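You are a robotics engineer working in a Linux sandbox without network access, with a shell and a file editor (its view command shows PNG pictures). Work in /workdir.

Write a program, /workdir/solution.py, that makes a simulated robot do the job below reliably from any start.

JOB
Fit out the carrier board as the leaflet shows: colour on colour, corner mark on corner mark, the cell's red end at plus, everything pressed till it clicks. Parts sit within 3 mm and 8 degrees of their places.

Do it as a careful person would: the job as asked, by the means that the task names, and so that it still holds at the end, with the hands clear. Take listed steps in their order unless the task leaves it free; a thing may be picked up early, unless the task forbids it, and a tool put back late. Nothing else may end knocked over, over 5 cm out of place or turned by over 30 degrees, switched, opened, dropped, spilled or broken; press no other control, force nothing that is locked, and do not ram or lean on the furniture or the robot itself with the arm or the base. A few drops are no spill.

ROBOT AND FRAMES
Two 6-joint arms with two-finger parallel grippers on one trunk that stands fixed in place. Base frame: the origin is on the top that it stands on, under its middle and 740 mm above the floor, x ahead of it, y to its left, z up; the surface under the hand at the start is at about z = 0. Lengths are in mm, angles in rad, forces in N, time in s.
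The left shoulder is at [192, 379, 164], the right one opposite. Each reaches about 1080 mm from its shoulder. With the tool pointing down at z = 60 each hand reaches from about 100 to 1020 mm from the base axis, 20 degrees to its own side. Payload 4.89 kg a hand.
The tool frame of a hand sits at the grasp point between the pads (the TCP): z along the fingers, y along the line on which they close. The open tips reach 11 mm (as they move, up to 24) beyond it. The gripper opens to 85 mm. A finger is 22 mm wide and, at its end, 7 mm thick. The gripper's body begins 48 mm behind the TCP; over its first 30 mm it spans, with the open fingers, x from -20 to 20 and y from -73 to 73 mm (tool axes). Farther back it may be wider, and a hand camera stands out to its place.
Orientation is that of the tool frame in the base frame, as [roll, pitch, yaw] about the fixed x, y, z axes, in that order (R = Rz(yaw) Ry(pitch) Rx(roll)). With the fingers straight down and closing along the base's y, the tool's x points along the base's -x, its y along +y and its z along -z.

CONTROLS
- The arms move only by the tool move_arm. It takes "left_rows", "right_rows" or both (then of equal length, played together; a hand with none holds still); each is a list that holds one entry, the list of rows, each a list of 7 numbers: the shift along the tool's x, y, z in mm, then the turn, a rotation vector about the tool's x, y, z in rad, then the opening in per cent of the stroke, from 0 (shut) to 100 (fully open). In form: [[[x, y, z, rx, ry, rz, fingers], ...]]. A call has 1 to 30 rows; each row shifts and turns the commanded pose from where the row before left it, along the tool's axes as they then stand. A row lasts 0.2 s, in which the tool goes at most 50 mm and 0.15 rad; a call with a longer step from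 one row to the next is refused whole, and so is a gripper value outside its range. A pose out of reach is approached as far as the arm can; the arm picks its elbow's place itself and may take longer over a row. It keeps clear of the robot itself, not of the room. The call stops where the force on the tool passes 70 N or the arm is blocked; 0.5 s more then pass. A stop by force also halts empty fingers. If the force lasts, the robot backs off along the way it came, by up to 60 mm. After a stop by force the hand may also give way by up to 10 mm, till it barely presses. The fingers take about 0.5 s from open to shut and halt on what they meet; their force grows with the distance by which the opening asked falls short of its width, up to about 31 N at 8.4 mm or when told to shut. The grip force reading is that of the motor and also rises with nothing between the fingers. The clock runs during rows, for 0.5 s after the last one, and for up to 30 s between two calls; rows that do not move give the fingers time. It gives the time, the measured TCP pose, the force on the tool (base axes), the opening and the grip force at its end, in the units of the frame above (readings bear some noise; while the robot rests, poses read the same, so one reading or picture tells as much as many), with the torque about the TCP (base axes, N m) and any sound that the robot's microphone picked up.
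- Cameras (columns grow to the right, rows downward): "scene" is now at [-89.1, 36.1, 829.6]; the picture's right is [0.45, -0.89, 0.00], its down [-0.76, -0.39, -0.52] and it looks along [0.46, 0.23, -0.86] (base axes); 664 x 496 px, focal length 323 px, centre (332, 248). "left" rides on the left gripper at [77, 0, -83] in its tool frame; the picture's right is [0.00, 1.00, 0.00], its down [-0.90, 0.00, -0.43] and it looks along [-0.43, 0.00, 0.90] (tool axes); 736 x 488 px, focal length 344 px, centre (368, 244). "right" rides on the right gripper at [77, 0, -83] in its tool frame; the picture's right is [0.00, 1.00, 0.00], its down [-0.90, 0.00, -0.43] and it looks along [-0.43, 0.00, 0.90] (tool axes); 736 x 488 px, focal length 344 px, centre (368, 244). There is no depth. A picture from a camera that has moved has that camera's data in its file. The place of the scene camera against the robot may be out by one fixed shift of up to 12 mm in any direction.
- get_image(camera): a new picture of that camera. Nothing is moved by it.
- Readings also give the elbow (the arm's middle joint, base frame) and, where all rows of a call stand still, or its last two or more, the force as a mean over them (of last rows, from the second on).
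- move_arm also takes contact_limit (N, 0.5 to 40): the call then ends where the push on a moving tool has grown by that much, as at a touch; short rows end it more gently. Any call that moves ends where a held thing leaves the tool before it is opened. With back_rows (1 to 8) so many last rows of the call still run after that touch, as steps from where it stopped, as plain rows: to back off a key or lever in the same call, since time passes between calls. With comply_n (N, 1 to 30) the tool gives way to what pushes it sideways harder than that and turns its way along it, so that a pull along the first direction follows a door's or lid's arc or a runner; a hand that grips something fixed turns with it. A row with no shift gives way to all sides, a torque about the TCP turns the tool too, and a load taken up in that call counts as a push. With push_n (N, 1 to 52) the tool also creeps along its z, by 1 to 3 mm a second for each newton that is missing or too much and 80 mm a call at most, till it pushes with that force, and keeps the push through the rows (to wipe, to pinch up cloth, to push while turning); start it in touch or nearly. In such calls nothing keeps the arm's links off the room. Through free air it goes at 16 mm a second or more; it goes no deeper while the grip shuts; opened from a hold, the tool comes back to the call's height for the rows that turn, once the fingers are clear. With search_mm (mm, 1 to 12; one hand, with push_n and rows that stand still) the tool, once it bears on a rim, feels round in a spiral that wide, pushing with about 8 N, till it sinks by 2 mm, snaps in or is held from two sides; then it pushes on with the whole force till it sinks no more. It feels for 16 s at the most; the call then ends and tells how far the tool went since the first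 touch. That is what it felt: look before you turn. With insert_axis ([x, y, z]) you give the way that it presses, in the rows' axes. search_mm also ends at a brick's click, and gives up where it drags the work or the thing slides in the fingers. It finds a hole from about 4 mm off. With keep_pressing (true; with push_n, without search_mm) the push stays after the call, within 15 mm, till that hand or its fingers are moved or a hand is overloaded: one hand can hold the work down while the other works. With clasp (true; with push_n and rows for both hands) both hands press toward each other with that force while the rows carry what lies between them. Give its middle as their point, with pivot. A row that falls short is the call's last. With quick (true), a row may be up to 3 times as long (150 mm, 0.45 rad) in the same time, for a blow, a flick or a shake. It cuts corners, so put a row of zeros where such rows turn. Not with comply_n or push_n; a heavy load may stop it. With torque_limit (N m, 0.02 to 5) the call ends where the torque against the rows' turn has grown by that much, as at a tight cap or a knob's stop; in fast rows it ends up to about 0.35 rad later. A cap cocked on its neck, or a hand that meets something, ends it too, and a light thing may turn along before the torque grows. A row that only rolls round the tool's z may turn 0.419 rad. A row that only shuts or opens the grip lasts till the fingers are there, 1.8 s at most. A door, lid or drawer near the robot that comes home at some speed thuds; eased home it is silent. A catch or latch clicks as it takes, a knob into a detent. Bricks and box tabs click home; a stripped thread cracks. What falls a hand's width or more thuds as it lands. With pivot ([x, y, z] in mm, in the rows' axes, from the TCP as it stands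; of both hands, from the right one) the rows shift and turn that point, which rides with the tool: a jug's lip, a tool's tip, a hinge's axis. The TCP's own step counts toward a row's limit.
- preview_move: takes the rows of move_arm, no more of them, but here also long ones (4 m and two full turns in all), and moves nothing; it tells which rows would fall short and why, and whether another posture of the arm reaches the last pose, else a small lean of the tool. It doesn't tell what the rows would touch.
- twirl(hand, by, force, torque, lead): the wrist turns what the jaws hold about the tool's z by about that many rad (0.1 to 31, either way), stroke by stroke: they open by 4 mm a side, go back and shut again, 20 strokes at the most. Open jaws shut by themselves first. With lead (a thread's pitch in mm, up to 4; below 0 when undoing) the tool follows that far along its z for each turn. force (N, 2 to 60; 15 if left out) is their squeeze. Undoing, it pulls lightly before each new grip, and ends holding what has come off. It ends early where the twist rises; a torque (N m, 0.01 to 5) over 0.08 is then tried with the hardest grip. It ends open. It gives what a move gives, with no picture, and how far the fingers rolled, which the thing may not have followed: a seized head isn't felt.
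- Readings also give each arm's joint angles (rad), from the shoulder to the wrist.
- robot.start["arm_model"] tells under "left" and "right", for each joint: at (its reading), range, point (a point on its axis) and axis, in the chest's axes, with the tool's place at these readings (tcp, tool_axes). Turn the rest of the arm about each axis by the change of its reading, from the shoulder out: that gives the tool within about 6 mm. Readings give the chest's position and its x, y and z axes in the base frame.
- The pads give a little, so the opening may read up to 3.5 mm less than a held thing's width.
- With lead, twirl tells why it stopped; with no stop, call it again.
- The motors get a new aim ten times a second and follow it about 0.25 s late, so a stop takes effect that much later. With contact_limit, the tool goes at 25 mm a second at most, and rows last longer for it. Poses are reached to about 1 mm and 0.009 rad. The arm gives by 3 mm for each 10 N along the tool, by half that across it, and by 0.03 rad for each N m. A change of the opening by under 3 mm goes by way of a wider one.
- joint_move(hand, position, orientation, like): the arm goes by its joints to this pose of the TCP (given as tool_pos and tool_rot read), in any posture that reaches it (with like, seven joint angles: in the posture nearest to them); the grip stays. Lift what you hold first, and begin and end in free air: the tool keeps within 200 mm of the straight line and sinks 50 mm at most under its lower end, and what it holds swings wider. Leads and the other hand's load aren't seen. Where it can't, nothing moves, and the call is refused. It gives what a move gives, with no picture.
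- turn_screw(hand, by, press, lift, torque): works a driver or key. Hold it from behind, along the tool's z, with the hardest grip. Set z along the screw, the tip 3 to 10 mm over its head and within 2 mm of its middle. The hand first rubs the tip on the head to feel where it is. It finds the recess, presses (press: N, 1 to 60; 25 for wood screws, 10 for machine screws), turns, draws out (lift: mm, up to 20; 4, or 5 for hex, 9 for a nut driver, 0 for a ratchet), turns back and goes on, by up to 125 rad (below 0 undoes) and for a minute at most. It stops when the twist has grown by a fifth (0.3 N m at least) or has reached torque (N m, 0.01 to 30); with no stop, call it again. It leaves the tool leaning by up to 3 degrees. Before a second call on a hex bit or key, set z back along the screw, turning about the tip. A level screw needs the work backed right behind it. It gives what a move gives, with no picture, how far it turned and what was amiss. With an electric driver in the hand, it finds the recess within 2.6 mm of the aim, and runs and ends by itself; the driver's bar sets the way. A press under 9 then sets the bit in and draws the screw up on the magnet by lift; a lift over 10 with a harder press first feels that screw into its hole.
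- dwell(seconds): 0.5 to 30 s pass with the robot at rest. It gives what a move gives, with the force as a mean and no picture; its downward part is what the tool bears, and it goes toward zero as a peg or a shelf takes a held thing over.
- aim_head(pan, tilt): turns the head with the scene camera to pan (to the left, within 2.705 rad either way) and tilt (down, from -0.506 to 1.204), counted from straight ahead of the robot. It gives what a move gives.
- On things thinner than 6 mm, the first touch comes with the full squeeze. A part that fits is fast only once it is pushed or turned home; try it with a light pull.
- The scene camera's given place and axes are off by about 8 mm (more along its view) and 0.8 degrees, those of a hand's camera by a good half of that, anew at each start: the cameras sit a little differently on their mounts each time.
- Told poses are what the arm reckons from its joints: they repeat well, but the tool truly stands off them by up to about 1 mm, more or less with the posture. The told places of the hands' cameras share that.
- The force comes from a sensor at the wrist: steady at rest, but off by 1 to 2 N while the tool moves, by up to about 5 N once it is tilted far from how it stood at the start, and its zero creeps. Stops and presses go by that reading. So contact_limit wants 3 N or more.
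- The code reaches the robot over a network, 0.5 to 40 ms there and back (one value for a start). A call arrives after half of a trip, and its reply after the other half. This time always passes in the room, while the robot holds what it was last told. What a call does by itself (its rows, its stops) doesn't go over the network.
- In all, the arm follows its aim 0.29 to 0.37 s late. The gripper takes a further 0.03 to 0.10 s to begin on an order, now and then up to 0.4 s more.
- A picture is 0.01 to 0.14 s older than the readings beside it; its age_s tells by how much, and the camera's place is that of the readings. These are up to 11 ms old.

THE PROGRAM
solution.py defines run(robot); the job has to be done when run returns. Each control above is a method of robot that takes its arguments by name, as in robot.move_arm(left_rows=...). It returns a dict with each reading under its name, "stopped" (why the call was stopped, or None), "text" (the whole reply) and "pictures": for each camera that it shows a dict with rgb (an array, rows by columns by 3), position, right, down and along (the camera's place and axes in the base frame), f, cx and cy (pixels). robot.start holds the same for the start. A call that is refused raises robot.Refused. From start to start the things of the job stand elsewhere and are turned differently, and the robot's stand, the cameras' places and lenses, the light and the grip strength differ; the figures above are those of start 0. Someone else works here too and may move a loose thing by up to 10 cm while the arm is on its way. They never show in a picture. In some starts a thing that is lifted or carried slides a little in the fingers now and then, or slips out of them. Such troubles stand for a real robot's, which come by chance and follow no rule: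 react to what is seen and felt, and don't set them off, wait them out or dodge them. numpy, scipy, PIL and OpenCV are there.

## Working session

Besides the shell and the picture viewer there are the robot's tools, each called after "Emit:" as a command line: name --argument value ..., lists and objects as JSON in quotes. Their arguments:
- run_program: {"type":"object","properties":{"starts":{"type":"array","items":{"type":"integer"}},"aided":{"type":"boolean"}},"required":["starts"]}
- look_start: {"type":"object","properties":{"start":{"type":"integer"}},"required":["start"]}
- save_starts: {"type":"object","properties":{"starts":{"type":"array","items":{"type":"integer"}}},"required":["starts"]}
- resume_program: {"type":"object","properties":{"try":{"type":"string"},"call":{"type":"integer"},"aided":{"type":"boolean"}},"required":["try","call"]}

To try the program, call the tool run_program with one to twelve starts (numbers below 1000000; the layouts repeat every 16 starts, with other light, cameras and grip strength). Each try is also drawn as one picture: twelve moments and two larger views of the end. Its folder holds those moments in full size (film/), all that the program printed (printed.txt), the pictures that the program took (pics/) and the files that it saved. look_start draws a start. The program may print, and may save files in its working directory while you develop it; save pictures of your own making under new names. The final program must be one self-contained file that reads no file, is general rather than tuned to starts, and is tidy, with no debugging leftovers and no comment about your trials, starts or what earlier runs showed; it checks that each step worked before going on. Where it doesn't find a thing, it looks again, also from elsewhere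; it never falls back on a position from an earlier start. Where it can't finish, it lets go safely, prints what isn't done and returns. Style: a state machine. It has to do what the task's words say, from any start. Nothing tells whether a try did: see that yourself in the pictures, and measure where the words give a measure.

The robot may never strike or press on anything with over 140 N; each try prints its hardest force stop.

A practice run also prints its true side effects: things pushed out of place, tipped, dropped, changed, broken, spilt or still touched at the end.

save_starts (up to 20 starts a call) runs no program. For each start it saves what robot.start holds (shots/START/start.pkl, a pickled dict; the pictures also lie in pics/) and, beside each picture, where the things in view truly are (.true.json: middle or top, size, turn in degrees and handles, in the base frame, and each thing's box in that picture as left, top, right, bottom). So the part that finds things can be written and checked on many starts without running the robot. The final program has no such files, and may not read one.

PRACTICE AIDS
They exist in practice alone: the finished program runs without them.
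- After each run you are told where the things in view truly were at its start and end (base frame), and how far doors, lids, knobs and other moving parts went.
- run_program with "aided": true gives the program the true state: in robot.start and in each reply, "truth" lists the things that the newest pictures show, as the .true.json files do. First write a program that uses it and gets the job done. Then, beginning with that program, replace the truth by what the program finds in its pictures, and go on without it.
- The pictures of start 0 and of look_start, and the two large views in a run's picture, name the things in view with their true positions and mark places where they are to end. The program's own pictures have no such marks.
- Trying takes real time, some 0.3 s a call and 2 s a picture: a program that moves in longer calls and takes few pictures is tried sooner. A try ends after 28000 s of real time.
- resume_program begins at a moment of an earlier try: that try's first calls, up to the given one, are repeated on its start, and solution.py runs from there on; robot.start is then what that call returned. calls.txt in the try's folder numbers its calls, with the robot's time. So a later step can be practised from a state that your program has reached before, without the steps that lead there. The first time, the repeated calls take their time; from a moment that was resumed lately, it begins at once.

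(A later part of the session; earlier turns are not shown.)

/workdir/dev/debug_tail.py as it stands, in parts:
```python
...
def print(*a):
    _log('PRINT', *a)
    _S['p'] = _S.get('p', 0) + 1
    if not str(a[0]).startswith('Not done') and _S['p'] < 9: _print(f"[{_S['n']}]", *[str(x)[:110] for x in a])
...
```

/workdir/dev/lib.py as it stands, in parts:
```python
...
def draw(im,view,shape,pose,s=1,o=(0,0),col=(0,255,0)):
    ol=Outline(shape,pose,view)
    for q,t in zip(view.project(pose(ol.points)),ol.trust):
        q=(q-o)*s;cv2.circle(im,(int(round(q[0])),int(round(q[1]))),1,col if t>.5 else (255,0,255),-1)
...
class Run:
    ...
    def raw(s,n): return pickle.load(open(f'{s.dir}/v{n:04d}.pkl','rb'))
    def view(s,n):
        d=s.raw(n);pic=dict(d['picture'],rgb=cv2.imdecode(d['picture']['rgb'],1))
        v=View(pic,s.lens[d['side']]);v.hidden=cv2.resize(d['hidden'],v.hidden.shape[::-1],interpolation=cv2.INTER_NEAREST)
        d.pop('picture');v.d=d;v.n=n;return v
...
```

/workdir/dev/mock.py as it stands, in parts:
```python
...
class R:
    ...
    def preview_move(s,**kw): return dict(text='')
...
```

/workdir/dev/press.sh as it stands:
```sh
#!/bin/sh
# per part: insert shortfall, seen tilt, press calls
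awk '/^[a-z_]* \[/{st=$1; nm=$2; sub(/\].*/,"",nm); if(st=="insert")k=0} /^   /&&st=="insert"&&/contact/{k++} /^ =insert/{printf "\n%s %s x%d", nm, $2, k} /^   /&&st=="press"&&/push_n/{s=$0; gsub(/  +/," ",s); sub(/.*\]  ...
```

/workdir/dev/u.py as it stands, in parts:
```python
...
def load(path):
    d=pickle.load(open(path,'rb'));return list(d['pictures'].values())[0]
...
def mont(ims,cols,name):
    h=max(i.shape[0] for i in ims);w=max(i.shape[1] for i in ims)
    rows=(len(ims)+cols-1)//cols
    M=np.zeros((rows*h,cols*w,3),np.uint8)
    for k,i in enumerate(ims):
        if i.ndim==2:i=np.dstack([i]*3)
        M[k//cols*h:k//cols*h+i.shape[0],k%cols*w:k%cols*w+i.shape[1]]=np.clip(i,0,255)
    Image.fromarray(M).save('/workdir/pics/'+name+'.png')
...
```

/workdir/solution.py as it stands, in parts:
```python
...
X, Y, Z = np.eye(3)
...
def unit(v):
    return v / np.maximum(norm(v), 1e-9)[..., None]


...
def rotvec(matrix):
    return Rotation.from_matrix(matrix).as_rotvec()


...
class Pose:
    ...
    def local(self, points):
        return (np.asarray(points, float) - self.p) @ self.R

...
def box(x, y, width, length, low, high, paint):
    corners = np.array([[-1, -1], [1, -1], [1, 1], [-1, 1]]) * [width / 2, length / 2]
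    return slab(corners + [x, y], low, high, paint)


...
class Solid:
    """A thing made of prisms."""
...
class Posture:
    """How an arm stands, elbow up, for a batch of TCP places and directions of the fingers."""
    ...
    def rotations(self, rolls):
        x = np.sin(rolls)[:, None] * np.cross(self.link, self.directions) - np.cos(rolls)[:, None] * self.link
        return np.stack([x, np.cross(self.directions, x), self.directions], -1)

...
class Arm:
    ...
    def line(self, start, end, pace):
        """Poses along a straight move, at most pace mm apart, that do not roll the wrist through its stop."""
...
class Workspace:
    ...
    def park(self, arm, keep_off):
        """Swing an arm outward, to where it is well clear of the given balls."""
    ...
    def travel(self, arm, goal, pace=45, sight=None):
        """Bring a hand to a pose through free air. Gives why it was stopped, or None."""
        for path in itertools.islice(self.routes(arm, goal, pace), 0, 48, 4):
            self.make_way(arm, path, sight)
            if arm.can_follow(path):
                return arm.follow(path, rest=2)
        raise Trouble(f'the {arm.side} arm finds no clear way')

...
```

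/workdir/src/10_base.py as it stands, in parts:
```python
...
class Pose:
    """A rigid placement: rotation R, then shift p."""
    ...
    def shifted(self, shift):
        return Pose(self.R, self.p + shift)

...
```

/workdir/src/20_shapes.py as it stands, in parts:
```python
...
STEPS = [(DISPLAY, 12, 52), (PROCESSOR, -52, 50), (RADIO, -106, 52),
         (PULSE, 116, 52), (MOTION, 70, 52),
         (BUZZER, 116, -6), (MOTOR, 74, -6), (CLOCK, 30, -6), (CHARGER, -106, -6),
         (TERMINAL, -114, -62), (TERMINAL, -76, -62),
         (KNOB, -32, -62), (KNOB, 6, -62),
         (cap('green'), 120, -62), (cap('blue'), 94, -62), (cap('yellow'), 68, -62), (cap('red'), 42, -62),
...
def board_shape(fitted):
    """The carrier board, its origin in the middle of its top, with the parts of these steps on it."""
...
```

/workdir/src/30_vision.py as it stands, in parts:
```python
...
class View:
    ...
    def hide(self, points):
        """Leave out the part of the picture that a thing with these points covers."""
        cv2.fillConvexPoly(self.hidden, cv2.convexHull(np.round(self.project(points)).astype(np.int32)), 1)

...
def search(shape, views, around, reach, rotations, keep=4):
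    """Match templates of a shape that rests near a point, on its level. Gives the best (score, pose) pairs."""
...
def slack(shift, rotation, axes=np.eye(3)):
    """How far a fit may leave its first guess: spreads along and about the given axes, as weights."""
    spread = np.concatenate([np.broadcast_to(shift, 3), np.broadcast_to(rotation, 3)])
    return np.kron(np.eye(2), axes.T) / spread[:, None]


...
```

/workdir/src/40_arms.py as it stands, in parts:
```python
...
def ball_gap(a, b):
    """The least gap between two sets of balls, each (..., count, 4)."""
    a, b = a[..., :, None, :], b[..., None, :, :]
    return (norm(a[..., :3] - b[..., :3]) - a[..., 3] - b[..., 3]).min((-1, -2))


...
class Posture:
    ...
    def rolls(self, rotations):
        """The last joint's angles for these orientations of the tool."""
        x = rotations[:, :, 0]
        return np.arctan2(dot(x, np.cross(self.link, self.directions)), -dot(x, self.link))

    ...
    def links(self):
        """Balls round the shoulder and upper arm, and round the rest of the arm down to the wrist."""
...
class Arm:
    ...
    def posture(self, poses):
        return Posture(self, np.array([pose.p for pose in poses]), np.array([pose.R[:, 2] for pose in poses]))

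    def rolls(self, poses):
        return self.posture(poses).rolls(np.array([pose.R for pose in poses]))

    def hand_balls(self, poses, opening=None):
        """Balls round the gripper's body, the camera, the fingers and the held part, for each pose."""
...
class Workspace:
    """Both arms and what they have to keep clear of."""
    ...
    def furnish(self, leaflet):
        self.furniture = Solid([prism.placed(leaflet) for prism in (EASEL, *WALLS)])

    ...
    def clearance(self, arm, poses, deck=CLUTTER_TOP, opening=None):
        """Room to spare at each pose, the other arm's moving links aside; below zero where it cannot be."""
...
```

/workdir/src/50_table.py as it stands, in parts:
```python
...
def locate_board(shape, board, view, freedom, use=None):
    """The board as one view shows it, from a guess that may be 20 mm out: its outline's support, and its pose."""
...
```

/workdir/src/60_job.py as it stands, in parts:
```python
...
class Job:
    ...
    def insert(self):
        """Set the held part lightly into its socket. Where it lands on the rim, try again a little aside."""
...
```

Emit:
run_program --starts '[0,2,3,5,6,7]' --aided true

```text
start 0: the program ran to its end; ended at 932 s after 601 calls; force stops 0; side effects: none; picture: runs/019_start0/film.png
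truly, at the start (base frame, mm): green carrier board middle [502.0, 318.0, 18.0], turned -135.0 degrees; teal radio module middle [423.0, 443.0, 7.0], turned -24.0 degrees; black processor module middle [780.0, 579.0, 11.0], turned 92.0 degrees; blue display module middle [819.0, 710.0, 7.0], turned -167.0 degrees; purple motion sensor module middle [476.0, 678.0, 6.0], turned -157.0 degrees; red pulse sensor module middle [935.0, 406.0, 6.0], turned -153.0 degrees; white charging module middle [644.0, 591.0, 11.0], turned 45.0 degrees; yellow clock module middle [891.0, 351.0, 7.0], turned 5.0 degrees; orange vibration module middle [729.0, 654.0, 11.0], turned -25.0 degrees; grey buzzer module middle [446.0, 541.0, 10.0], turned -162.0 degrees; green terminal block middle [187.0, -59.0, 10.0], turned -123.0 degrees; green terminal block middle [314.0, 41.0, 14.0], turned -71.0 degrees; knurled silver knob middle [23.0, 180.0, 8.0], turned 44.0 degrees; knurled silver knob middle [273.0, -29.0, 12.0], turned 26.0 degrees; red button cap middle [570.0, 199.0, 5.0], turned -73.0 degrees; blue button cap middle [499.0, 143.0, 5.0], turned -173.0 degrees
truly, at the end (base frame, mm): green carrier board middle [502.0, 318.0, 18.0], turned -135.0 degrees; teal radio module middle [614.0, 357.0, 25.0], turned -135.0 degrees; black processor module middle [575.0, 320.0, 25.0], turned -135.0 degrees; blue display module middle [531.0, 273.0, 25.0], turned -135.0 degrees; purple motion sensor module middle [490.0, 232.0, 24.0], turned -135.0 degrees; red pulse sensor module middle [457.0, 200.0, 25.0], turned -134.0 degrees; white charging module middle [573.0, 397.0, 25.0], turned -135.0 degrees; yellow clock module middle [477.0, 301.0, 25.0], turned -136.0 degrees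; orange vibration module middle [446.0, 270.0, 25.0], turned -135.0 degrees; grey buzzer module middle [416.0, 240.0, 28.0], turned -135.0 degrees; green terminal block middle [513.0, 416.0, 29.0], turned 45.0 degrees; knurled silver knob middle [481.0, 385.0, 33.0], turned -37.0 degrees; knurled silver knob middle [454.0, 358.0, 33.0], turned 44.0 degrees; red button cap middle [429.0, 333.0, 28.0], turned -49.0 degrees; yellow button cap middle [411.0, 314.0, 28.0], turned 170.0 degrees; blue lithium cell middle [525.0, 349.0, 29.0], turned -135.0 degrees
[56] pick: the fingers closed to 41.2 mm on a part of 46 mm
fitted 18 calls 601 sim 931.7 real 822 cpu 134

start 2: the program ran to its end; ended at 1067 s after 662 calls; force stops 0; side effects: none; picture: runs/019_start2/film.png
truly, at the start (base frame, mm): green carrier board middle [380.0, -66.0, 18.0], turned -98.0 degrees; teal radio module middle [296.0, 293.0, 11.0], turned -177.0 degrees; black processor module middle [278.0, 425.0, 7.0], turned 33.0 degrees; blue display module middle [162.0, 142.0, 7.0], turned 30.0 degrees; purple motion sensor module middle [196.0, -84.0, 6.0], turned -60.0 degrees; red pulse sensor module middle [586.0, 305.0, 6.0], turned -64.0 degrees; white charging module middle [233.0, 7.0, 7.0], turned 75.0 degrees; yellow clock module middle [266.0, 164.0, 11.0], turned 86.0 degrees; orange vibration module middle [85.0, 274.0, 7.0], turned 107.0 degrees; grey buzzer module middle [399.0, 183.0, 14.0], turned -58.0 degrees; green terminal block middle [289.0, -459.0, 14.0], turned -101.0 degrees; green terminal block middle [327.0, -266.0, 14.0], turned 47.0 degrees; knurled silver knob middle [395.0, -268.0, 12.0], turned 144.0 degrees; knurled silver knob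 middle [340.0, -478.0, 12.0], turned -180.0 degrees; red button cap middle [438.0, -368.0, 9.0], turned -155.0 degrees; blue lithium cell middle [486.0, -279.0, 11.0], turned 68.0 degrees
truly, at the end (base frame, mm): green carrier board middle [380.0, -67.0, 18.0], turned -98.0 degrees; teal radio module middle [446.0, 31.0, 25.0], turned -98.0 degrees; black processor module middle [437.0, -22.0, 25.0], turned -98.0 degrees; blue display module middle [430.0, -85.0, 25.0], turned -98.0 degrees; purple motion sensor module middle [423.0, -143.0, 24.0], turned -98.0 degrees; red pulse sensor module middle [417.0, -189.0, 25.0], turned -98.0 degrees; white charging module middle [389.0, 39.0, 25.0], turned -98.0 degrees; yellow clock module middle [371.0, -96.0, 25.0], turned -98.0 degrees; orange vibration module middle [365.0, -139.0, 25.0], turned -97.0 degrees; grey buzzer module middle [359.0, -181.0, 28.0], turned -98.0 degrees; green terminal block middle [329.0, 17.0, 29.0], turned -98.0 degrees; green terminal block middle [334.0, 55.0, 29.0], turned 82.0 degrees; knurled silver knob middle [318.0, -64.0, 33.0], turned 39.0 degrees; knurled silver knob middle [323.0, -26.0, 33.0], turned 73.0 degrees; yellow button cap middle [310.0, -126.0, 28.0], turned 87.0 degrees; blue button cap middle [306.0, -151.0, 28.0], turned 13.0 degrees
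[407] insert: the knob does not enter its socket
[472] insert: the knob does not enter its socket
fitted 18 calls 662 sim 1067.4 real 940 cpu 140

start 3: the program ran to its end; ended at 1681 s after 963 calls; force stops 0; side effects: none; picture: runs/019_start3/film.png
truly, at the start (base frame, mm): green carrier board middle [316.0, 529.0, 18.0], turned -144.0 degrees; teal radio module middle [230.0, 798.0, 10.0], turned -11.0 degrees; black processor module middle [274.0, 739.0, 11.0], turned 102.0 degrees; blue display module middle [390.0, 815.0, 11.0], turned 150.0 degrees; purple motion sensor module middle [99.0, 816.0, 6.0], turned 151.0 degrees; red pulse sensor module middle [461.0, 872.0, 10.0], turned 84.0 degrees; white charging module middle [333.0, 1036.0, 7.0], turned -37.0 degrees; yellow clock module middle [484.0, 944.0, 10.0], turned 89.0 degrees; orange vibration module middle [408.0, 1008.0, 7.0], turned -79.0 degrees; grey buzzer module middle [325.0, 883.0, 14.0], turned 30.0 degrees; green terminal block middle [497.0, 228.0, 14.0], turned -115.0 degrees; green terminal block middle [520.0, 281.0, 10.0], turned 97.0 degrees; knurled silver knob middle [123.0, 172.0, 8.0], turned -141.0 degrees; knurled silver knob middle [346.0, 145.0, 12.0], turned 165.0 degrees; red button cap middle [534.0, 403.0, 5.0], turned 17.0 degrees; yellow button cap middle [270.0, 197.0, 9.0], turned -25.0 degrees
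truly, at the end (base frame, mm): green carrier board middle [316.0, 529.0, 18.0], turned -144.0 degrees; teal radio module middle [432.0, 550.0, 25.0], turned -144.0 degrees; black processor module middle [387.0, 520.0, 25.0], turned -144.0 degrees; blue display module middle [337.0, 480.0, 25.0], turned -144.0 degrees; purple motion sensor module middle [290.0, 446.0, 24.0], turned -144.0 degrees; white charging module middle [398.0, 596.0, 25.0], turned -144.0 degrees; yellow clock module middle [288.0, 516.0, 25.0], turned -144.0 degrees; orange vibration module middle [253.0, 490.0, 26.0], turned -145.0 degrees; green terminal block middle [341.0, 624.0, 29.0], turned 36.0 degrees; knurled silver knob middle [305.0, 598.0, 33.0], turned -30.0 degrees; knurled silver knob middle [274.0, 575.0, 33.0], turned -98.0 degrees; red button cap middle [245.0, 554.0, 28.0], turned 30.0 degrees; yellow button cap middle [224.0, 539.0, 28.0], turned 75.0 degrees; blue button cap middle [237.0, 526.0, 25.0], turned 82.0 degrees; blue lithium cell middle [343.0, 556.0, 29.0], turned -144.0 degrees; module tray middle [370.0, 830.0, 6.0], turned -90.0 degrees
[239] insert: the buzzer does not enter its socket
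[705] pick: the fingers did not get down beside the part
[807] insert: the blue cap does not enter its socket
[813] carry: carrying was stopped: out of reach
[829] choose_grasp: the fingers cannot get at the blue cap
[836] choose_grasp: the fingers cannot get at the blue cap
[843] choose_grasp: the fingers cannot get at the blue cap
[850] choose_grasp: the fingers cannot get at the blue cap
fitted 17 calls 963 sim 1680.7 real 1394 cpu 253

start 5: the program ran to its end; ended at 1177 s after 642 calls; force stops 0; side effects: none; picture: runs/019_start5/film.png
truly, at the start (base frame, mm): green carrier board middle [369.0, -57.0, 18.0], turned -93.0 degrees; teal radio module middle [574.0, 154.0, 7.0], turned 60.0 degrees; black processor module middle [268.0, 268.0, 11.0], turned -15.0 degrees; blue display module middle [299.0, 417.0, 7.0], turned -37.0 degrees; purple motion sensor module middle [457.0, 269.0, 10.0], turned -97.0 degrees; red pulse sensor module middle [463.0, 387.0, 6.0], turned -146.0 degrees; white charging module middle [201.0, 0.0, 7.0], turned -27.0 degrees; yellow clock module middle [559.0, 369.0, 7.0], turned 89.0 degrees; orange vibration module middle [224.0, 364.0, 8.0], turned 67.0 degrees; grey buzzer module middle [391.0, 290.0, 14.0], turned -49.0 degrees; green terminal block middle [461.0, -317.0, 14.0], turned -101.0 degrees; green terminal block middle [374.0, -382.0, 14.0], turned 61.0 degrees; knurled silver knob middle [499.0, -97.0, 8.0], turned -171.0 degrees; blue button cap middle [244.0, -285.0, 9.0], turned 47.0 degrees; blue lithium cell middle [477.0, -455.0, 11.0], turned -170.0 degrees; test board leaflet middle [637.0, -115.0, 133.0], turned -87.0 degrees
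truly, at the end (base frame, mm): green carrier board middle [369.0, -57.0, 18.0], turned -93.0 degrees; teal radio module middle [427.0, 46.0, 25.0], turned -93.0 degrees; black processor module middle [422.0, -8.0, 25.0], turned -94.0 degrees; blue display module middle [421.0, -72.0, 25.0], turned -94.0 degrees; purple motion sensor module middle [417.0, -130.0, 24.0], turned -93.0 degrees; red pulse sensor module middle [415.0, -176.0, 25.0], turned -93.0 degrees; white charging module middle [370.0, 49.0, 25.0], turned -93.0 degrees; yellow clock module middle [362.0, -87.0, 25.0], turned -93.0 degrees; orange vibration module middle [360.0, -131.0, 25.0], turned -93.0 degrees; grey buzzer module middle [358.0, -173.0, 28.0], turned -94.0 degrees; green terminal block middle [312.0, 22.0, 29.0], turned -93.0 degrees; green terminal block middle [314.0, 60.0, 29.0], turned 88.0 degrees; knurled silver knob middle [309.0, -22.0, 33.0], turned 162.0 degrees; knurled silver knob middle [307.0, -60.0, 33.0], turned -2.0 degrees; yellow button cap middle [304.0, -122.0, 28.0], turned 16.0 degrees; blue button cap middle [303.0, -148.0, 28.0], turned 65.0 degrees
[442] insert: the knob does not enter its socket
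[515] pick: the right arm cannot make way
[522] pick: the right arm cannot make way
fitted 18 calls 642 sim 1177.2 real 1038 cpu 221

start 6: the program ran to its end; ended at 1080 s after 676 calls; force stops 0; side effects: none; picture: runs/019_start6/film.png
truly, at the start (base frame, mm): green carrier board middle [352.0, 21.0, 18.0], turned 95.0 degrees; teal radio module middle [212.0, 211.0, 7.0], turned -160.0 degrees; black processor module middle [411.0, 250.0, 11.0], turned -102.0 degrees; purple motion sensor module middle [331.0, 250.0, 10.0], turned 55.0 degrees; red pulse sensor module middle [523.0, 353.0, 8.0], turned 100.0 degrees; white charging module middle [291.0, 489.0, 7.0], turned -118.0 degrees; yellow clock module middle [419.0, 427.0, 11.0], turned 37.0 degrees; orange vibration module middle [213.0, 281.0, 7.0], turned -165.0 degrees; grey buzzer module middle [506.0, 119.0, 10.0], turned 2.0 degrees; green terminal block middle [322.0, -325.0, 14.0], turned 82.0 degrees; green terminal block middle [385.0, -206.0, 14.0], turned 142.0 degrees; knurled silver knob middle [529.0, -255.0, 8.0], turned -173.0 degrees; knurled silver knob middle [357.0, -364.0, 12.0], turned 93.0 degrees; red button cap middle [517.0, -97.0, 5.0], turned 147.0 degrees; yellow button cap middle [243.0, -320.0, 9.0], turned 115.0 degrees; green button cap middle [185.0, -220.0, 5.0], turned -148.0 degrees
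truly, at the end (base frame, mm): green carrier board middle [351.0, 20.0, 18.0], turned 95.0 degrees; teal radio module middle [309.0, -90.0, 25.0], turned 95.0 degrees; black processor module middle [306.0, -36.0, 25.0], turned 94.0 degrees; blue display module middle [299.0, 28.0, 25.0], turned 95.0 degrees; purple motion sensor module middle [294.0, 85.0, 24.0], turned 95.0 degrees; red pulse sensor module middle [290.0, 131.0, 25.0], turned 95.0 degrees; white charging module middle [366.0, -85.0, 25.0], turned 94.0 degrees; yellow clock module middle [355.0, 50.0, 25.0], turned 94.0 degrees; orange vibration module middle [351.0, 94.0, 25.0], turned 94.0 degrees; grey buzzer module middle [348.0, 136.0, 28.0], turned 95.0 degrees; green terminal block middle [420.0, -50.0, 29.0], turned 94.0 degrees; green terminal block middle [423.0, -88.0, 29.0], turned 94.0 degrees; knurled silver knob middle [416.0, -7.0, 33.0], turned 124.0 degrees; knurled silver knob middle [413.0, 31.0, 33.0], turned 150.0 degrees; yellow button cap middle [407.0, 93.0, 28.0], turned -164.0 degrees; blue button cap middle [405.0, 119.0, 28.0], turned 172.0 degrees
[403] insert: the knob does not enter its socket
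[548] find_board_again: the board is not where it was
[554] The green cap is given up.
fitted 17 calls 676 sim 1080.1 real 975 cpu 157

start 7: the program ran to its end; ended at 1130 s after 662 calls; force stops 0; side effects: none; picture: runs/019_start7/film.png
truly, at the start (base frame, mm): green carrier board middle [300.0, 87.0, 18.0], turned 178.0 degrees; teal radio module middle [347.0, 469.0, 8.0], turned 48.0 degrees; blue display module middle [327.0, 322.0, 11.0], turned -14.0 degrees; purple motion sensor module middle [448.0, 331.0, 10.0], turned -38.0 degrees; white charging module middle [306.0, 392.0, 11.0], turned -112.0 degrees; yellow clock module middle [568.0, 350.0, 7.0], turned -4.0 degrees; orange vibration module middle [413.0, 215.0, 11.0], turned 90.0 degrees; grey buzzer module middle [519.0, 200.0, 10.0], turned -47.0 degrees; green terminal block middle [244.0, -176.0, 14.0], turned 148.0 degrees; green terminal block middle [489.0, -106.0, 10.0], turned -34.0 degrees; knurled silver knob middle [178.0, -70.0, 8.0], turned -12.0 degrees; knurled silver knob middle [444.0, -348.0, 12.0], turned 33.0 degrees; blue lithium cell middle [448.0, -221.0, 11.0], turned 11.0 degrees; test board leaflet middle [653.0, 34.0, 133.0], turned -88.0 degrees; module tray middle [370.0, 330.0, 6.0], turned -90.0 degrees; knob tray middle [370.0, -270.0, 6.0], turned -90.0 degrees
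truly, at the end (base frame, mm): green carrier board middle [300.0, 87.0, 18.0], turned 178.0 degrees; teal radio module middle [404.0, 31.0, 25.0], turned 179.0 degrees; black processor module middle [350.0, 35.0, 25.0], turned 178.0 degrees; blue display module middle [286.0, 36.0, 25.0], turned 178.0 degrees; purple motion sensor module middle [228.0, 38.0, 24.0], turned 177.0 degrees; red pulse sensor module middle [182.0, 40.0, 25.0], turned 177.0 degrees; white charging module middle [406.0, 88.0, 25.0], turned 177.0 degrees; yellow clock module middle [270.0, 94.0, 25.0], turned 178.0 degrees; orange vibration module middle [226.0, 96.0, 25.0], turned 177.0 degrees; grey buzzer module middle [184.0, 97.0, 28.0], turned 178.0 degrees; green terminal block middle [416.0, 144.0, 29.0], turned 178.0 degrees; green terminal block middle [378.0, 146.0, 29.0], turned -2.0 degrees; knurled silver knob middle [334.0, 148.0, 33.0], turned 23.0 degrees; knurled silver knob middle [297.0, 149.0, 33.0], turned -113.0 degrees; red button cap middle [261.0, 151.0, 28.0], turned -91.0 degrees; blue lithium cell middle [338.0, 92.0, 29.0], turned 178.0 degrees
[438] insert: the knob does not enter its socket
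[478] insert: the knob does not enter its socket
fitted 18 calls 662 sim 1129.7 real 986 cpu 154
```

```bash
cd /workdir; cat > dev/f.sh <<'EOF'
#!/bin/sh
grep -v 'picture\|^[a-z_]* \[\|=find_part\|=recov\|=carry\|=next_step\|=press' | sed "s/  */ /g; s/ cpu [0-9.]*$//; s/{'contact_limit': \([0-9]*\)}/cl\1/; s/stopped in row/STOP/; s/ (\(left\|right\) hand)//; s/hand out of reach, approached as far as the arm can/OOR/; s/, 'comply_n': 2//; s/ near \[.*//" | cut -c1-${1:-165}
EOF
chmod +x dev/f.sh; for s in 2 5 7; do grep -B18 -m1 'knob does not enter' runs/019_start$s/log.txt | grep 'align\|contact' | dev/f.sh | head -5; done; echo; for s in 0 2 5 6 7; do dev/press.sh 019_start$s | grep 'knob' | grep -v PRINT | cut -c1-60; done; echo; grep -B26 -m1 'not where it was' runs/019_start6/log.txt | dev/f.sh; grep -c '=find_board_again' runs/019*/log.txt
```

```text
 =align score=0.73 slid=0 <[322.2 -26. 50.6] y172.5 t1.0> ERR [-0.6 -0.1 0.5] yaw 0.0 tt 1 moved [-0.3 -0.1 -1.8] [-0.1 0.7 0. ] home <[323.5 -26.6 25.1] y172.3 t0.0
 395 r n10 [315.3 -26. 63. ] F [ 0.3 -0.3 0.4] w17.9/13.0 g15 cl4 STOP 6: touch
 397 r n11 [314.6 -25.2 62.3] F [ 0.9 -1.1 -0.4] w17.9/13.0 g15 cl4 STOP 7: touch
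 399 r n11 [316.2 -25.7 63.2] F [-0.2 -0.1 1.1] w17.9/13.0 g15 cl4 STOP 6: touch
 401 r n11 [315.2 -24.7 62.7] F [ 0.1 -0.7 0.6] w17.9/13.0 g16 cl4 STOP 6: touch
 =align score=0.69 slid=0 <[306.8 -59.2 48.4] y-152.8 t0.5> ERR [-1.2 -0.2 0.3] yaw 0.0 tt 1 moved [ 0.6 0.1 -0.5] [ 0. 0.9 -0. ] home <[306.3 -60.1 24.9] y-153.0 t0
 430 r n10 [306.6 -60.4 62.8] F [ 0.2 -0.7 -1.2] w17.6/13.0 g17 cl4 STOP 7: touch
 432 r n11 [305.5 -60.4 62.8] F [ 1.1 0. -0.9] w17.6/13.0 g16 cl4 STOP 8: touch
 434 r n11 [307.3 -59.8 64. ] F [ 0.4 -0.2 0.3] w17.6/13.0 g17 cl4 STOP 7: touch
 436 r n11 [306.1 -58.8 64.1] F [ 0.4 -1.1 1. ] w17.6/13.0 g16 cl4 STOP 7: touch
 =align score=0.56 slid=0 <[297.9 148.8 49.3] y162.6 t2.3> ERR [-0.5 -0.1 -0.1] yaw 0.0 tt 1 moved [ 0.1 0. -0.9] [-0. -2.2 0. ] home <[296.4 149.3 24.8] y162.6 t0.0
 426 r n11 [297.4 148.9 62.2] F [-0.2 -0.4 -0.3] w18.2/13.0 g19 cl4 STOP 8: touch
 428 r n11 [296.2 149.5 63.1] F [ 0.6 -1. 0.6] w18.2/13.0 g20 cl4 STOP 8: touch
 430 r n10 [297.8 148.5 63.4] F [-0.7 0.2 0.4] w18.2/13.0 g20 cl4 STOP 7: touch
 432 r n11 [298. 150.1 63.7] F [ 0.1 -1.2 1.4] w18.2/13.0 g19 cl4 STOP 7: touch

[knob short=0.11 x1 | 0.80 z26.1 t1.3(t 0) | F [-1.5 -0.1 11
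[knob short=0.70 x1 | 0.53 z26.3 t1.2(t 0) | F [-0.1 0. 11.6
[knob short=10.65 x7
[knob short=-0.23 x1 | 0.64 z26.1 t1.7(t 0) | F [-2.1 -1.8 1
[knob short=10.35 x7
[knob short=-0.06 x1 | 0.76 z26.5 t2.5(t 0) | F [-1.7 -2.2 1
[knob short=0.19 x1 | 0.72 z26.4 t3.1(t 0) | F [-2.9 -0.7 12
[knob short=10.14 x7
[knob short=0.29 x1 | 0.76 z26.3 t1.6(t 0) | F [ 1. 0.7 10.4
[knob short=9.85 x7
[knob short=0.38 x1 | 0.73 z26.6 t1.4(t 0) | F [-2.2 -0.8 11
[knob short=0.53 x1 | 0.69 z26.7 t1.5(t 0) | F [ 0.7 -1.1 10
[knob short=-0.17 x1 | 0.75 z26.5 t1.9(t 0) | F [-2.4 0.9 12
[knob short=10.49 x7
[knob short=10.22 x7
[knob short=0.07 x1 | 0.82 z26.1 t2.2(t 0) | F [-1.3 1.1 10.

 =find_board_again score=0.77
 532 l n1 [324.3 9.2 210.5] F [-0.1 1. -0.9] w14.1/9.0 g11 
 534 l n12 [403.7 145.1 77.4] F [-0.5 -0.1 -0.1] w14.1/9.0 g11 
 =align score=0.65 slid=0 <[402.8 144.2 45.4] y34.6 t0.2> ERR [-1.2 -0.8 -3.6] yaw 0.0 tt 1 moved [-1.8 0.3 2.7] [ 0.1 -1.4 -0. ] home <[412.6 31.1 24.7] y124.8 t0.0
 537 l n7 [324.7 8.3 210.5] F [-0.3 0. -0.7] w14.1/9.0 g12 
 =find_board_again score=0.77
 539 l n1 [325.8 7.7 210.5] F [-0.1 0.2 -0.6] w14.1/9.0 g12 
 541 l n12 [403.6 146.1 77.1] F [-0.5 -0.2 0.1] w14.1/9.0 g12 
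 =align score=0.61 slid=0 <[402.9 145.2 45. ] y34.9 t0.3> ERR [-1.1 -0.8 -3.1] yaw 0.0 tt 1 moved [-1.7 0.3 2.9] [ 0.1 -1.5 -0. ] home <[412.6 31.1 24.7] y124.8 t0.0
 544 l n7 [324.2 8.1 210.3] F [ 0. 0.3 -0.1] w14.1/9.0 g12 
 547 l n5 [340.6 15.3 309.2] F [-0.4 0.2 0. ] w14.1/9.0 g12 
 =find_board_again score=0.17
PRINT find_board_again: the board is not where it was
runs/019_start0/log.txt:0
runs/019_start2/log.txt:0
runs/019_start3/log.txt:0
runs/019_start5/log.txt:0
runs/019_start6/log.txt:9
runs/019_start7/log.txt:0
```

```bash
cd /workdir; grep -B32 -m1 'buzzer does not enter' runs/019_start3/log.txt | grep 'align\|contact\|=choose' | dev/f.sh;  grep -B8 -m1 'did not get down' runs/019_start3/log.txt | dev/f.sh; grep -B34 -A28 -m1 'blue cap does not enter' runs/019_start3/log.txt | dev/f.sh; grep PRINT runs/019_start3/log.txt | uniq -c | tail -4
```

```text
 =choose_grasp left direct cost 3.8 w22.0 open 30.0 lean -12 [ 0. -0. -3.2] <[116. -6. 0.4] y-0.0 t0.0>
 219 l n10 [322.1 881.7 33.9] F [0.4 0.4 0.5] w30.0/30.0 g0 cl5
 =align score=0.54 slid=0 <[220.3 466.7 46.8] y-143.8 t1.7> ERR [ 0.6 0.8 -0.5] yaw 0.2 tt 1 moved [ 1.1 0.1 -0.4] [ 0. -1.5 0. ] home <[219.9 465.8 18.6] y-143.7 t0
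 227 l n15 [223.2 468.7 72.8] F [-0.5 0. 1. ] w22.1/17.0 g12 cl4
 229 l n13 [223.2 468.7 72.8] F [0.1 0.1 1. ] w22.1/17.0 g12 cl4
 231 l n14 [223.2 468.7 72.8] F [-0.2 -0.5 0.5] w22.1/17.0 g12 cl4
 233 l n13 [223.2 468.7 72.8] F [-0.1 0. 0.7] w22.1/17.0 g12 cl4
 235 l n13 [223.2 468.7 72.8] F [0.2 0.2 0.8] w22.1/17.0 g12 cl4
 237 l n13 [223.2 468.7 72.8] F [0.1 0. 0.9] w22.1/17.0 g12 cl4
 239 l n14 [223.2 468.7 72.8] F [-0.3 0.5 0.7] w22.1/17.0 g11 cl4
 =choose_grasp left direct cost 6.8 w14.0 open 22.0 lean -22 [-7.5 0. -4.5] <[120. -62. 4.4] y165.0 t0.0>
 702 l n24 [209.4 526.1 85.6] F [-0.6 1.8 1. ] w22.1/22.0 g0 
 704 l n3 [208.6 525.3 61.9] F [-0.8 1.2 1.2] w22.1/22.0 g0 
 705 l n9 [209.4 525.8 51.1] F [0. 1.5 0.8] w22.1/22.0 g0 cl5 STOP 7: touch
 =pick score=0.43 <[190.6 512.2 25.5] y-145.0 t89.1> ERR [0.7 0. 2.4] yaw 0.0 tt 89
PRINT pick: the fingers did not get down beside the part
 =inspect blue cap:0.66<[491.5 162. 3.3] y8.4 t0.0> ERR [ 1.5 0. -0.7] yaw 0.0 tt 0
 =choose_grasp left direct cost 3.2 w14.0 open 22.0 lean -12 [ 0. 0. -2.5] <[ 94. -62. 4.4] y180.0 t0.0>
 784 l n18 [486.8 161.6 77.4] F [ 0.6 -0.1 0.3] w21.4/22.0 g0 
 786 l n3 [486.5 161.1 54.6] F [0.7 0.7 1.1] w21.4/22.0 g0 
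 787 l n10 [487.4 160.5 32.4] F [0.1 0.2 0.3] w21.4/22.0 g0 cl5
 788 l n3 [486.5 161.4 32.6] F [ 0.6 -0.2 1.2] w13.9/9.0 g13 
 =pick score=0.79 <[491.7 161.9 3.3] y-171.6 t0.0> ERR [ 1.7 -0.1 -0.7] yaw 0.0 tt 0
 789 l n6 [487. 161.4 77.6] F [0. 0. 0.5] w13.9/9.0 g14 
 791 l n30 [255.5 466.2 77.9] F [0.5 0.3 0.8] w13.9/9.0 g14 
 792 l n8 [208.5 526.4 77.4] F [0.4 0.9 0.6] w13.9/9.0 g13 
 =align score=0.55 slid=0 <[203.1 522.5 48.4] y36.4 t28.5> ERR [ 0. -0.1 -3.9] yaw 0.0 tt 4 moved [0.5 0. 0.8] [ -0. -28.5 0. ] home <[204.1 523.7 22.7] y36.2 t0.0>
 794 l n7 [205.4 524.8 74.7] F [0.2 0.3 0.2] w13.9/9.0 g14 left OOR: row 3 (row 3: the arm would meet the robot's body; short by 4.0 mm and 0.122 rad)
 795 l n17 [205.4 524.8 74.6] F [-0.2 0.3 0.3] w13.9/9.0 g14 cl4 left OOR: row 10 (row 10: the arm would meet the robot's body; short by 1.0 mm and 0.07 rad)
 796 l n6 [205.4 524.8 74.6] F [ 0.1 -0.1 0.5] w13.9/9.0 g13 left OOR: row 2 (row 2: the arm would meet the robot's body; short by 4.0 mm and 0.122 rad)
 797 l n16 [205.4 524.8 74.6] F [-0.1 0.1 0.6] w13.9/9.0 g14 cl4 left OOR: row 9 (row 9: the arm would meet the robot's body; short by 1.0 mm and 0.052 rad)
 798 l n6 [205.4 524.8 74.6] F [-0.1 0.5 0.3] w13.9/9.0 g14 left OOR: row 2 (row 2: the arm would meet the robot's body; short by 5.0 mm and 0.122 rad)
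 799 l n17 [205.4 524.8 74.6] F [0.1 0. 0.2] w13.9/9.0 g14 cl4 left OOR: row 10 (row 10: the arm would meet the robot's body; short by 1.0 mm and 0.087 rad)
 800 l n6 [205.4 524.8 74.6] F [-0.3 -0.3 -0.2] w13.9/9.0 g14 left OOR: row 2 (row 2: the arm would meet the robot's body; short by 4.0 mm and 0.122 rad)
 801 l n17 [205.4 524.8 74.6] F [-0.2 -0.4 -0.1] w13.9/9.0 g14 cl4 left OOR: row 10 (row 10: the arm would meet the robot's body; short by 1.0 mm and 0.07 rad)
 802 l n6 [205.4 524.8 74.6] F [-0.3 -0.1 0.1] w13.9/9.0 g14 left OOR: row 2 (row 2: the arm would meet the robot's body; short by 4.0 mm and 0.122 rad)
 803 l n17 [205.4 524.8 74.6] F [-0.1 -0.1 -0.4] w13.9/9.0 g14 cl4 left OOR: row 10 (row 10: the arm would meet the robot's body; short by 1.0 mm and 0.07 rad)
 804 l n6 [205.4 524.8 74.6] F [-0.1 -0.2 0.2] w13.9/9.0 g13 left OOR: row 2 (row 2: the arm would meet the robot's body; short by 4.0 mm and 0.122 rad)
 805 l n16 [205.4 524.8 74.6] F [0. 0.1 0.5] w13.9/9.0 g14 cl4 left OOR: row 10 (row 10: the arm would meet the robot's body; short by 1.0 mm and 0.087 rad)
 806 l n6 [205.4 524.8 74.6] F [-0.2 0. 0.8] w13.9/9.0 g14 left OOR: row 2 (row 2: the arm would meet the robot's body; short by 5.0 mm and 0.122 rad)
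 807 l n18 [205.4 524.8 74.6] F [0. 0.1 0.5] w13.9/9.0 g14 cl4 left OOR: row 10 (row 10: the arm would meet the robot's body; short by 1.0 mm and 0.07 rad)
 =insert short=22.39
PRINT insert: the blue cap does not enter its socket
 808 l n1 [205.4 524.8 74.6] F [0.2 0.4 0.3] w13.9/9.0 g14 left OOR: row 1 (row 1: the arm would meet the robot's body; short by 4.0 mm and 0.0 rad)
 809 l n3 [205.4 524.8 74.6] F [-0.2 0.4 0.4] w13.9/9.0 g14 
 810 l n1 [205.4 524.8 74.6] F [0.1 0.5 0.2] w13.9/9.0 g13 left OOR: row 1 (row 1: the arm would meet the robot's body; short by 4.0 mm and 0.0 rad)
 811 l n3 [205.4 524.8 74.6] F [-0.4 0.2 0.6] w13.9/9.0 g14 
 812 l n1 [205.4 524.8 74.6] F [-0.3 0.3 0.3] w13.9/9.0 g14 left OOR: row 1 (row 1: the arm would meet the robot's body; short by 4.0 mm and 0.0 rad)
 813 l n3 [205.4 524.8 74.6] F [-0.2 0.4 0.6] w13.9/9.0 g14 
PRINT carry: carrying was stopped: out of reach
 814 l n13 [205.5 524.6 66.9] F [0.1 0.2 0.9] w13.9/9.0 g14 cl4
 815 l n3 [205.5 524.6 66.9] F [-0.1 0.3 0.8] w20.5/20.0 g0 
 816 l n6 [205.6 524.7 70.3] F [ 0.7 -0.3 0.3] w20.5/20.0 g0 left OOR: row 1 (row 1: the arm would meet the robot's body; short by 8.0 mm and 0.0 rad)
 =put_down
 817 PREVIEW (row 2: the arm would meet the robot's body; short by 6.0 mm and 0.122 rad; another posture of the a
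 819 l n20 [223.5 582.4 102. ] F [-0.1 0. 0.8] w20.5/20.0 g0 
 822 l n22 [233.2 578.2 102.1] F [0.2 0.4 0.6] w20.5/20.0 g0 
 =inspect blue cap:0.21<[204. 526.6 13.5] y7.8 t10.0> ERR [-30.6 -1.7 -3.7] yaw 0.0 tt 90
      1 PRINT carry: carrying was stopped: out of reach
      6 PRINT choose_grasp: the fingers cannot get at the blue cap
      1 PRINT The blue cap is given up.
      1 PRINT Not done: the blue cap is not in its place.
```

```bash
cd /workdir; grep -A5 '=align.*220.3 466.7' runs/019_start3/log.txt | dev/f.sh | tail -4; cat runs/019*/log.txt | awk '/^align/{n=$2} /=align/{print n, $0}' | sed 's/  */ /g; s/\[ /[/g' | python3 -c "
import sys,re
for l in sys.stdin:
    m=re.search(r'moved \[(.*?)\] \[(.*?)\]',l);a=[float(x) for x in m.group(1).split()];b=[float(x) for x in m.group(2).split()]
    if max(map(abs,a))>1.6 or abs(b[1])>4: print(l.split()[0],l.split()[2],re.search(r'(ERR.*|truth.*) moved',l).group(1),a,b[1])
" | uniq -w 20; cat > /tmp/a.py <<'EOF'
import sys;sys.path.insert(0,'/workdir/dev')
from lib import *
np.set_printoptions(precision=0,suppress=True,linewidth=160)
ims=[]
for name,n in (('019_start6',535),('019_start3',793)):
    r=Run(name);v=r.view(n);d=v.d;im=v.rgb.copy();sh=board_shape([STEPS[i] for i in d['fitted']]);B=Pose(*d['board'])
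    v.hide((Pose(*d['tool'])@Pose(*d['held']))(STEPS[d['step']][0].shape.points))
    s,b=locate_board(sh,B,v,slack((8,8,.1),(.002,.002,.04)));print(s,b.p-B.p)
    draw(im,v,sh,b);ims.append(im)
mont(ims,2,'a')
class R: start=pickle.load(open('shots/3/start.pkl','rb'))
ws=Workspace(R);arm=ws.arms[0];ws.furnish(r.leaflet);print(arm.shoulder)
for n,p in ((225,(223.2,468.7,72.8)),(793,(205.4,524.8,74.7))):
    t=Pose(r.raw(n)['tool'][0],p);poses=[t,t.shifted(-Z*20),t.shifted(Z*20)]
    po=arm.posture(poses);up,lo=po.links();hand=arm.hand_balls(poses,22);wide=arm.hand_balls(poses,85)
    print(np.array([ball_gap(lo[:,-3:],up),ball_gap(hand,arm.pedestal),ball_gap(wide,arm.pedestal),ball_gap(hand,up),ball_gap(wide,up),po.stretch,ws.clearance(arm,poses,-9,22),arm.rolls(poses)*10]).T)
EOF
python /tmp/a.py
```

```text
 226 l n4 [223.3 468.7 75.1] F [0.4 0.2 0.2] w22.1/17.0 g12 left OOR: row 2 (row 2: the arm would meet the robot's body; short by 10.0 mm and 0.017 rad)
 227 l n15 [223.2 468.7 72.8] F [-0.5 0. 1. ] w22.1/17.0 g12 cl4
 228 l n4 [223.2 468.7 72.8] F [-0.2 -0.3 0.9] w22.1/17.0 g12 left OOR: row 2 (row 2: the arm would meet the robot's body; short by 7.0 mm and 0.017 rad)
 229 l n13 [223.2 468.7 72.8] F [0.1 0.1 1. ] w22.1/17.0 g12 cl4
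[radio] score=0.68 ERR [0.9 -1.6 -2. ] yaw -0.2 tt 0 [-2.4, -0.3, 1.2] -1.4
[motor] score=0.41 ERR [0.9 -0.1 -0.3] yaw -0.6 tt 0 [-2.0, -0.0, 0.6] -0.2
[terminal score=0.75 ERR [0.7 0.4 -1.9] yaw 179.9 tt 0 [0.3, -0.1, 1.8] -0.8
[knob] score=0.73 ERR [-0.6 -0.1 0.5] yaw 0.0 tt 1 [-0.3, -0.1, -1.8] 0.7
[knob] score=0.50 ERR [-0.7 0.1 0.3] yaw 0.0 tt 1 [0.4, 0.0, -2.1] -3.0
[green score=0.49 ERR [-1.3 -0.3 -2.3] yaw 0.0 tt 1 [-1.7, 0.0, -0.4] 0.4
[buzzer] score=0.58 ERR [-0. -0.1 -0.8] yaw 0.4 tt 1 [-0.8, -0.0, 0.9] -5.3
[motor] score=0.64 ERR [0.5 1.5 -1. ] yaw -0.5 tt 0 [-1.7, 0.0, -0.4] -4.3
[clock] score=0.47 ERR [0. -0.3 0.4] yaw 0.0 tt 2 [1.9, -0.1, -0.7] -0.6
[terminal score=0.86 ERR [1.7 1.4 -0.6] yaw -179.7 tt 0 [-2.1, -0.1, 0.9] 0.3
[green score=0.39 truth? [-1.0, -0.0, -0.8] 14.0
[blue score=0.55 ERR [0. -0.1 -3.9] yaw 0.0 tt 4 [0.5, 0.0, 0.8] -28.5
[processor] score=0.65 ERR [0.3 -2.1 -2.6] yaw -0.1 tt 1 [-1.4, 0.1, 2.7] -0.9
[radio] score=0.72 ERR [0.2 -1.3 -2.6] yaw -0.2 tt 1 [-1.3, 0.2, 1.8] -1.2
[green score=0.66 ERR [-1.3 -0.5 -2.9] yaw 0.0 tt 1 [-1.2, 0.2, 1.7] -1.0
[green score=0.69 ERR [-0.8 -0.9 -2.7] yaw 0.0 tt 1 [-1.5, 0.2, 2.0] -1.2
[green score=0.66 ERR [-0.5 -1.1 -2.8] yaw 0.0 tt 1 [-1.5, 0.3, 2.3] -1.4
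[green score=0.65 ERR [-1.4 -0.7 -2.6] yaw 0.0 tt 1 [-1.4, 0.3, 2.6] -1.3
[green score=0.61 ERR [-1.1 -0.8 -3.1] yaw 0.0 tt 1 [-1.7, 0.3, 2.9] -1.5
[processor] score=0.70 ERR [0.2 -2.2 -2.8] yaw 0.1 tt 0 [-1.7, 0.2, 1.3] 1.1
[radio] score=0.67 ERR [-0.1 -0.9 0.1] yaw -0.5 tt 1 [-2.0, 0.0, 0.3] -1.0
[motion score=0.67 ERR [-0.4 -1.7 -1.1] yaw 0.6 tt 1 [-2.1, 0.0, 0.2] 1.3
0.4297227920359165 [ 0. -0.  0.]
0.7426573412960543 [-0. -0.  0.]
[ 60. 420. 164.]
[[ 42.  60.  61.  23.  23. 181.   9. -28.]
 [ 36.  61.  61.  29.  29. 163.   3. -28.]
 [ 50.  61.  62.  19.  17. 200.   9. -28.]]
[[ 57.  71.  71.  30.  26. 186.  20. -25.]
 [ 51.  73.  73.  35.  33. 169.  18. -25.]
 [ 64.  71.  71.  27.  20. 204.  17. -25.]]
```

View /workdir/pics/a.png

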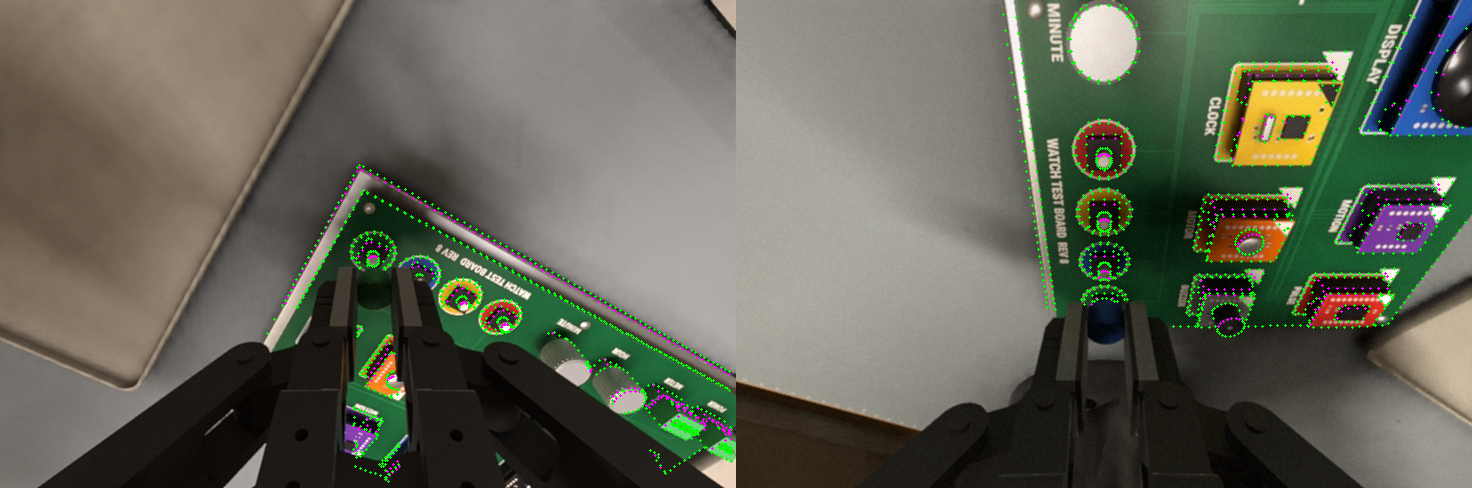

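```bash
cd /workdir; cat > dev/probe_body.py <<'EOF'

import re, pickle
def run(robot):
    ws = Workspace(robot); ws.furniture = Solid([box(0,0,1,1,5000,5001,'white')]); out = []
    arm = ws.arms[0]; rng = np.random.default_rng(0)
    ws.park(ws.arms[1], np.array([[300., 100, 0, 300]]))
    post = Posture(arm, (arm.shoulder + (420, 0, 0))[None], -Z[None])
    ws.travel(arm, Pose(post.rotations(np.zeros(1))[0], post.places[0]))
    while len(out) < 1100:
        heading, z, r, roll = rng.uniform(-2, 2), rng.uniform(20, 200), rng.uniform(170, 330), rng.uniform(-2.9, 2.9)
        o = np.array([np.cos(heading), np.sin(heading), 0]); d = unit(rng.uniform(-0.7, 0.2) * o + rng.normal(0, 0.15) * np.cross(Z, o) - Z)
        way = unit(rng.normal(size=3) - o)
        places = arm.shoulder * (1, 1, 0) + r * o + Z * z + np.arange(22)[:, None] * 5 * way
        if places[:, 2].min() < 20: continue
        post = Posture(arm, places, np.tile(d, (22, 1)))
        poses = list(map(Pose, post.rotations(np.full(22, roll)), places))
        lead = arm.line(arm.pose, poses[0], 20)
        cl = ws.clearance(arm, poses, -99, 22)
        if ws.clearance(arm, lead, -99, 22).min() < 15 or cl.min() > 25: continue
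        lead = [lead[int(i)] for i in np.linspace(len(lead) / 9, len(lead) - 1, 9)][:-1]
        rows, before = [], arm.pose
        for p in lead + poses:
            rows.append([*map(float, before.local(p.p)), *map(float, rotvec(before.R.T @ p.R)), 26.0]); before = p
        out.append((robot.preview_move(left_rows=[rows])['text'], [(p.R, p.p) for p in lead + poses]))
    pickle.dump(out, open('probe.pkl', 'wb'))
EOF
cat src/[1-4]*.py dev/probe_body.py > solution.py
```

```text
(no output)
```

Emit:
run_program --starts '[3]' --aided true

```text
start 3: the program ran to its end; ended at 34 s after 1104 calls; force stops 0; side effects: none; picture: runs/020_start3/film.png
truly, at the start (base frame, mm): green carrier board middle [316.0, 529.0, 18.0], turned -144.0 degrees; teal radio module middle [230.0, 798.0, 10.0], turned -11.0 degrees; black processor module middle [274.0, 739.0, 11.0], turned 102.0 degrees; blue display module middle [390.0, 815.0, 11.0], turned 150.0 degrees; purple motion sensor module middle [99.0, 816.0, 6.0], turned 151.0 degrees; red pulse sensor module middle [461.0, 872.0, 10.0], turned 84.0 degrees; white charging module middle [333.0, 1036.0, 7.0], turned -37.0 degrees; yellow clock module middle [484.0, 944.0, 10.0], turned 89.0 degrees; orange vibration module middle [408.0, 1008.0, 7.0], turned -79.0 degrees; grey buzzer module middle [325.0, 883.0, 14.0], turned 30.0 degrees; green terminal block middle [497.0, 228.0, 14.0], turned -115.0 degrees; green terminal block middle [520.0, 281.0, 10.0], turned 97.0 degrees; knurled silver knob middle [123.0, 172.0, 8.0], turned -141.0 degrees; knurled silver knob middle [346.0, 145.0, 12.0], turned 165.0 degrees; red button cap middle [534.0, 403.0, 5.0], turned 17.0 degrees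; yellow button cap middle [270.0, 197.0, 9.0], turned -25.0 degrees
truly, at the end (base frame, mm): green carrier board middle [316.0, 529.0, 18.0], turned -144.0 degrees; teal radio module middle [230.0, 798.0, 10.0], turned -11.0 degrees; black processor module middle [274.0, 739.0, 11.0], turned 102.0 degrees; blue display module middle [390.0, 815.0, 11.0], turned 150.0 degrees; purple motion sensor module middle [99.0, 816.0, 6.0], turned 151.0 degrees; red pulse sensor module middle [461.0, 872.0, 10.0], turned 84.0 degrees; white charging module middle [333.0, 1036.0, 7.0], turned -37.0 degrees; yellow clock module middle [484.0, 944.0, 10.0], turned 89.0 degrees; orange vibration module middle [408.0, 1008.0, 7.0], turned -79.0 degrees; grey buzzer module middle [325.0, 883.0, 14.0], turned 30.0 degrees; green terminal block middle [497.0, 228.0, 14.0], turned -115.0 degrees; green terminal block middle [520.0, 281.0, 10.0], turned 97.0 degrees; knurled silver knob middle [123.0, 172.0, 8.0], turned -141.0 degrees; knurled silver knob middle [346.0, 145.0, 12.0], turned 165.0 degrees; red button cap middle [534.0, 403.0, 5.0], turned 17.0 degrees; green button cap middle [242.0, 78.0, 5.0], turned 132.0 degrees
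```

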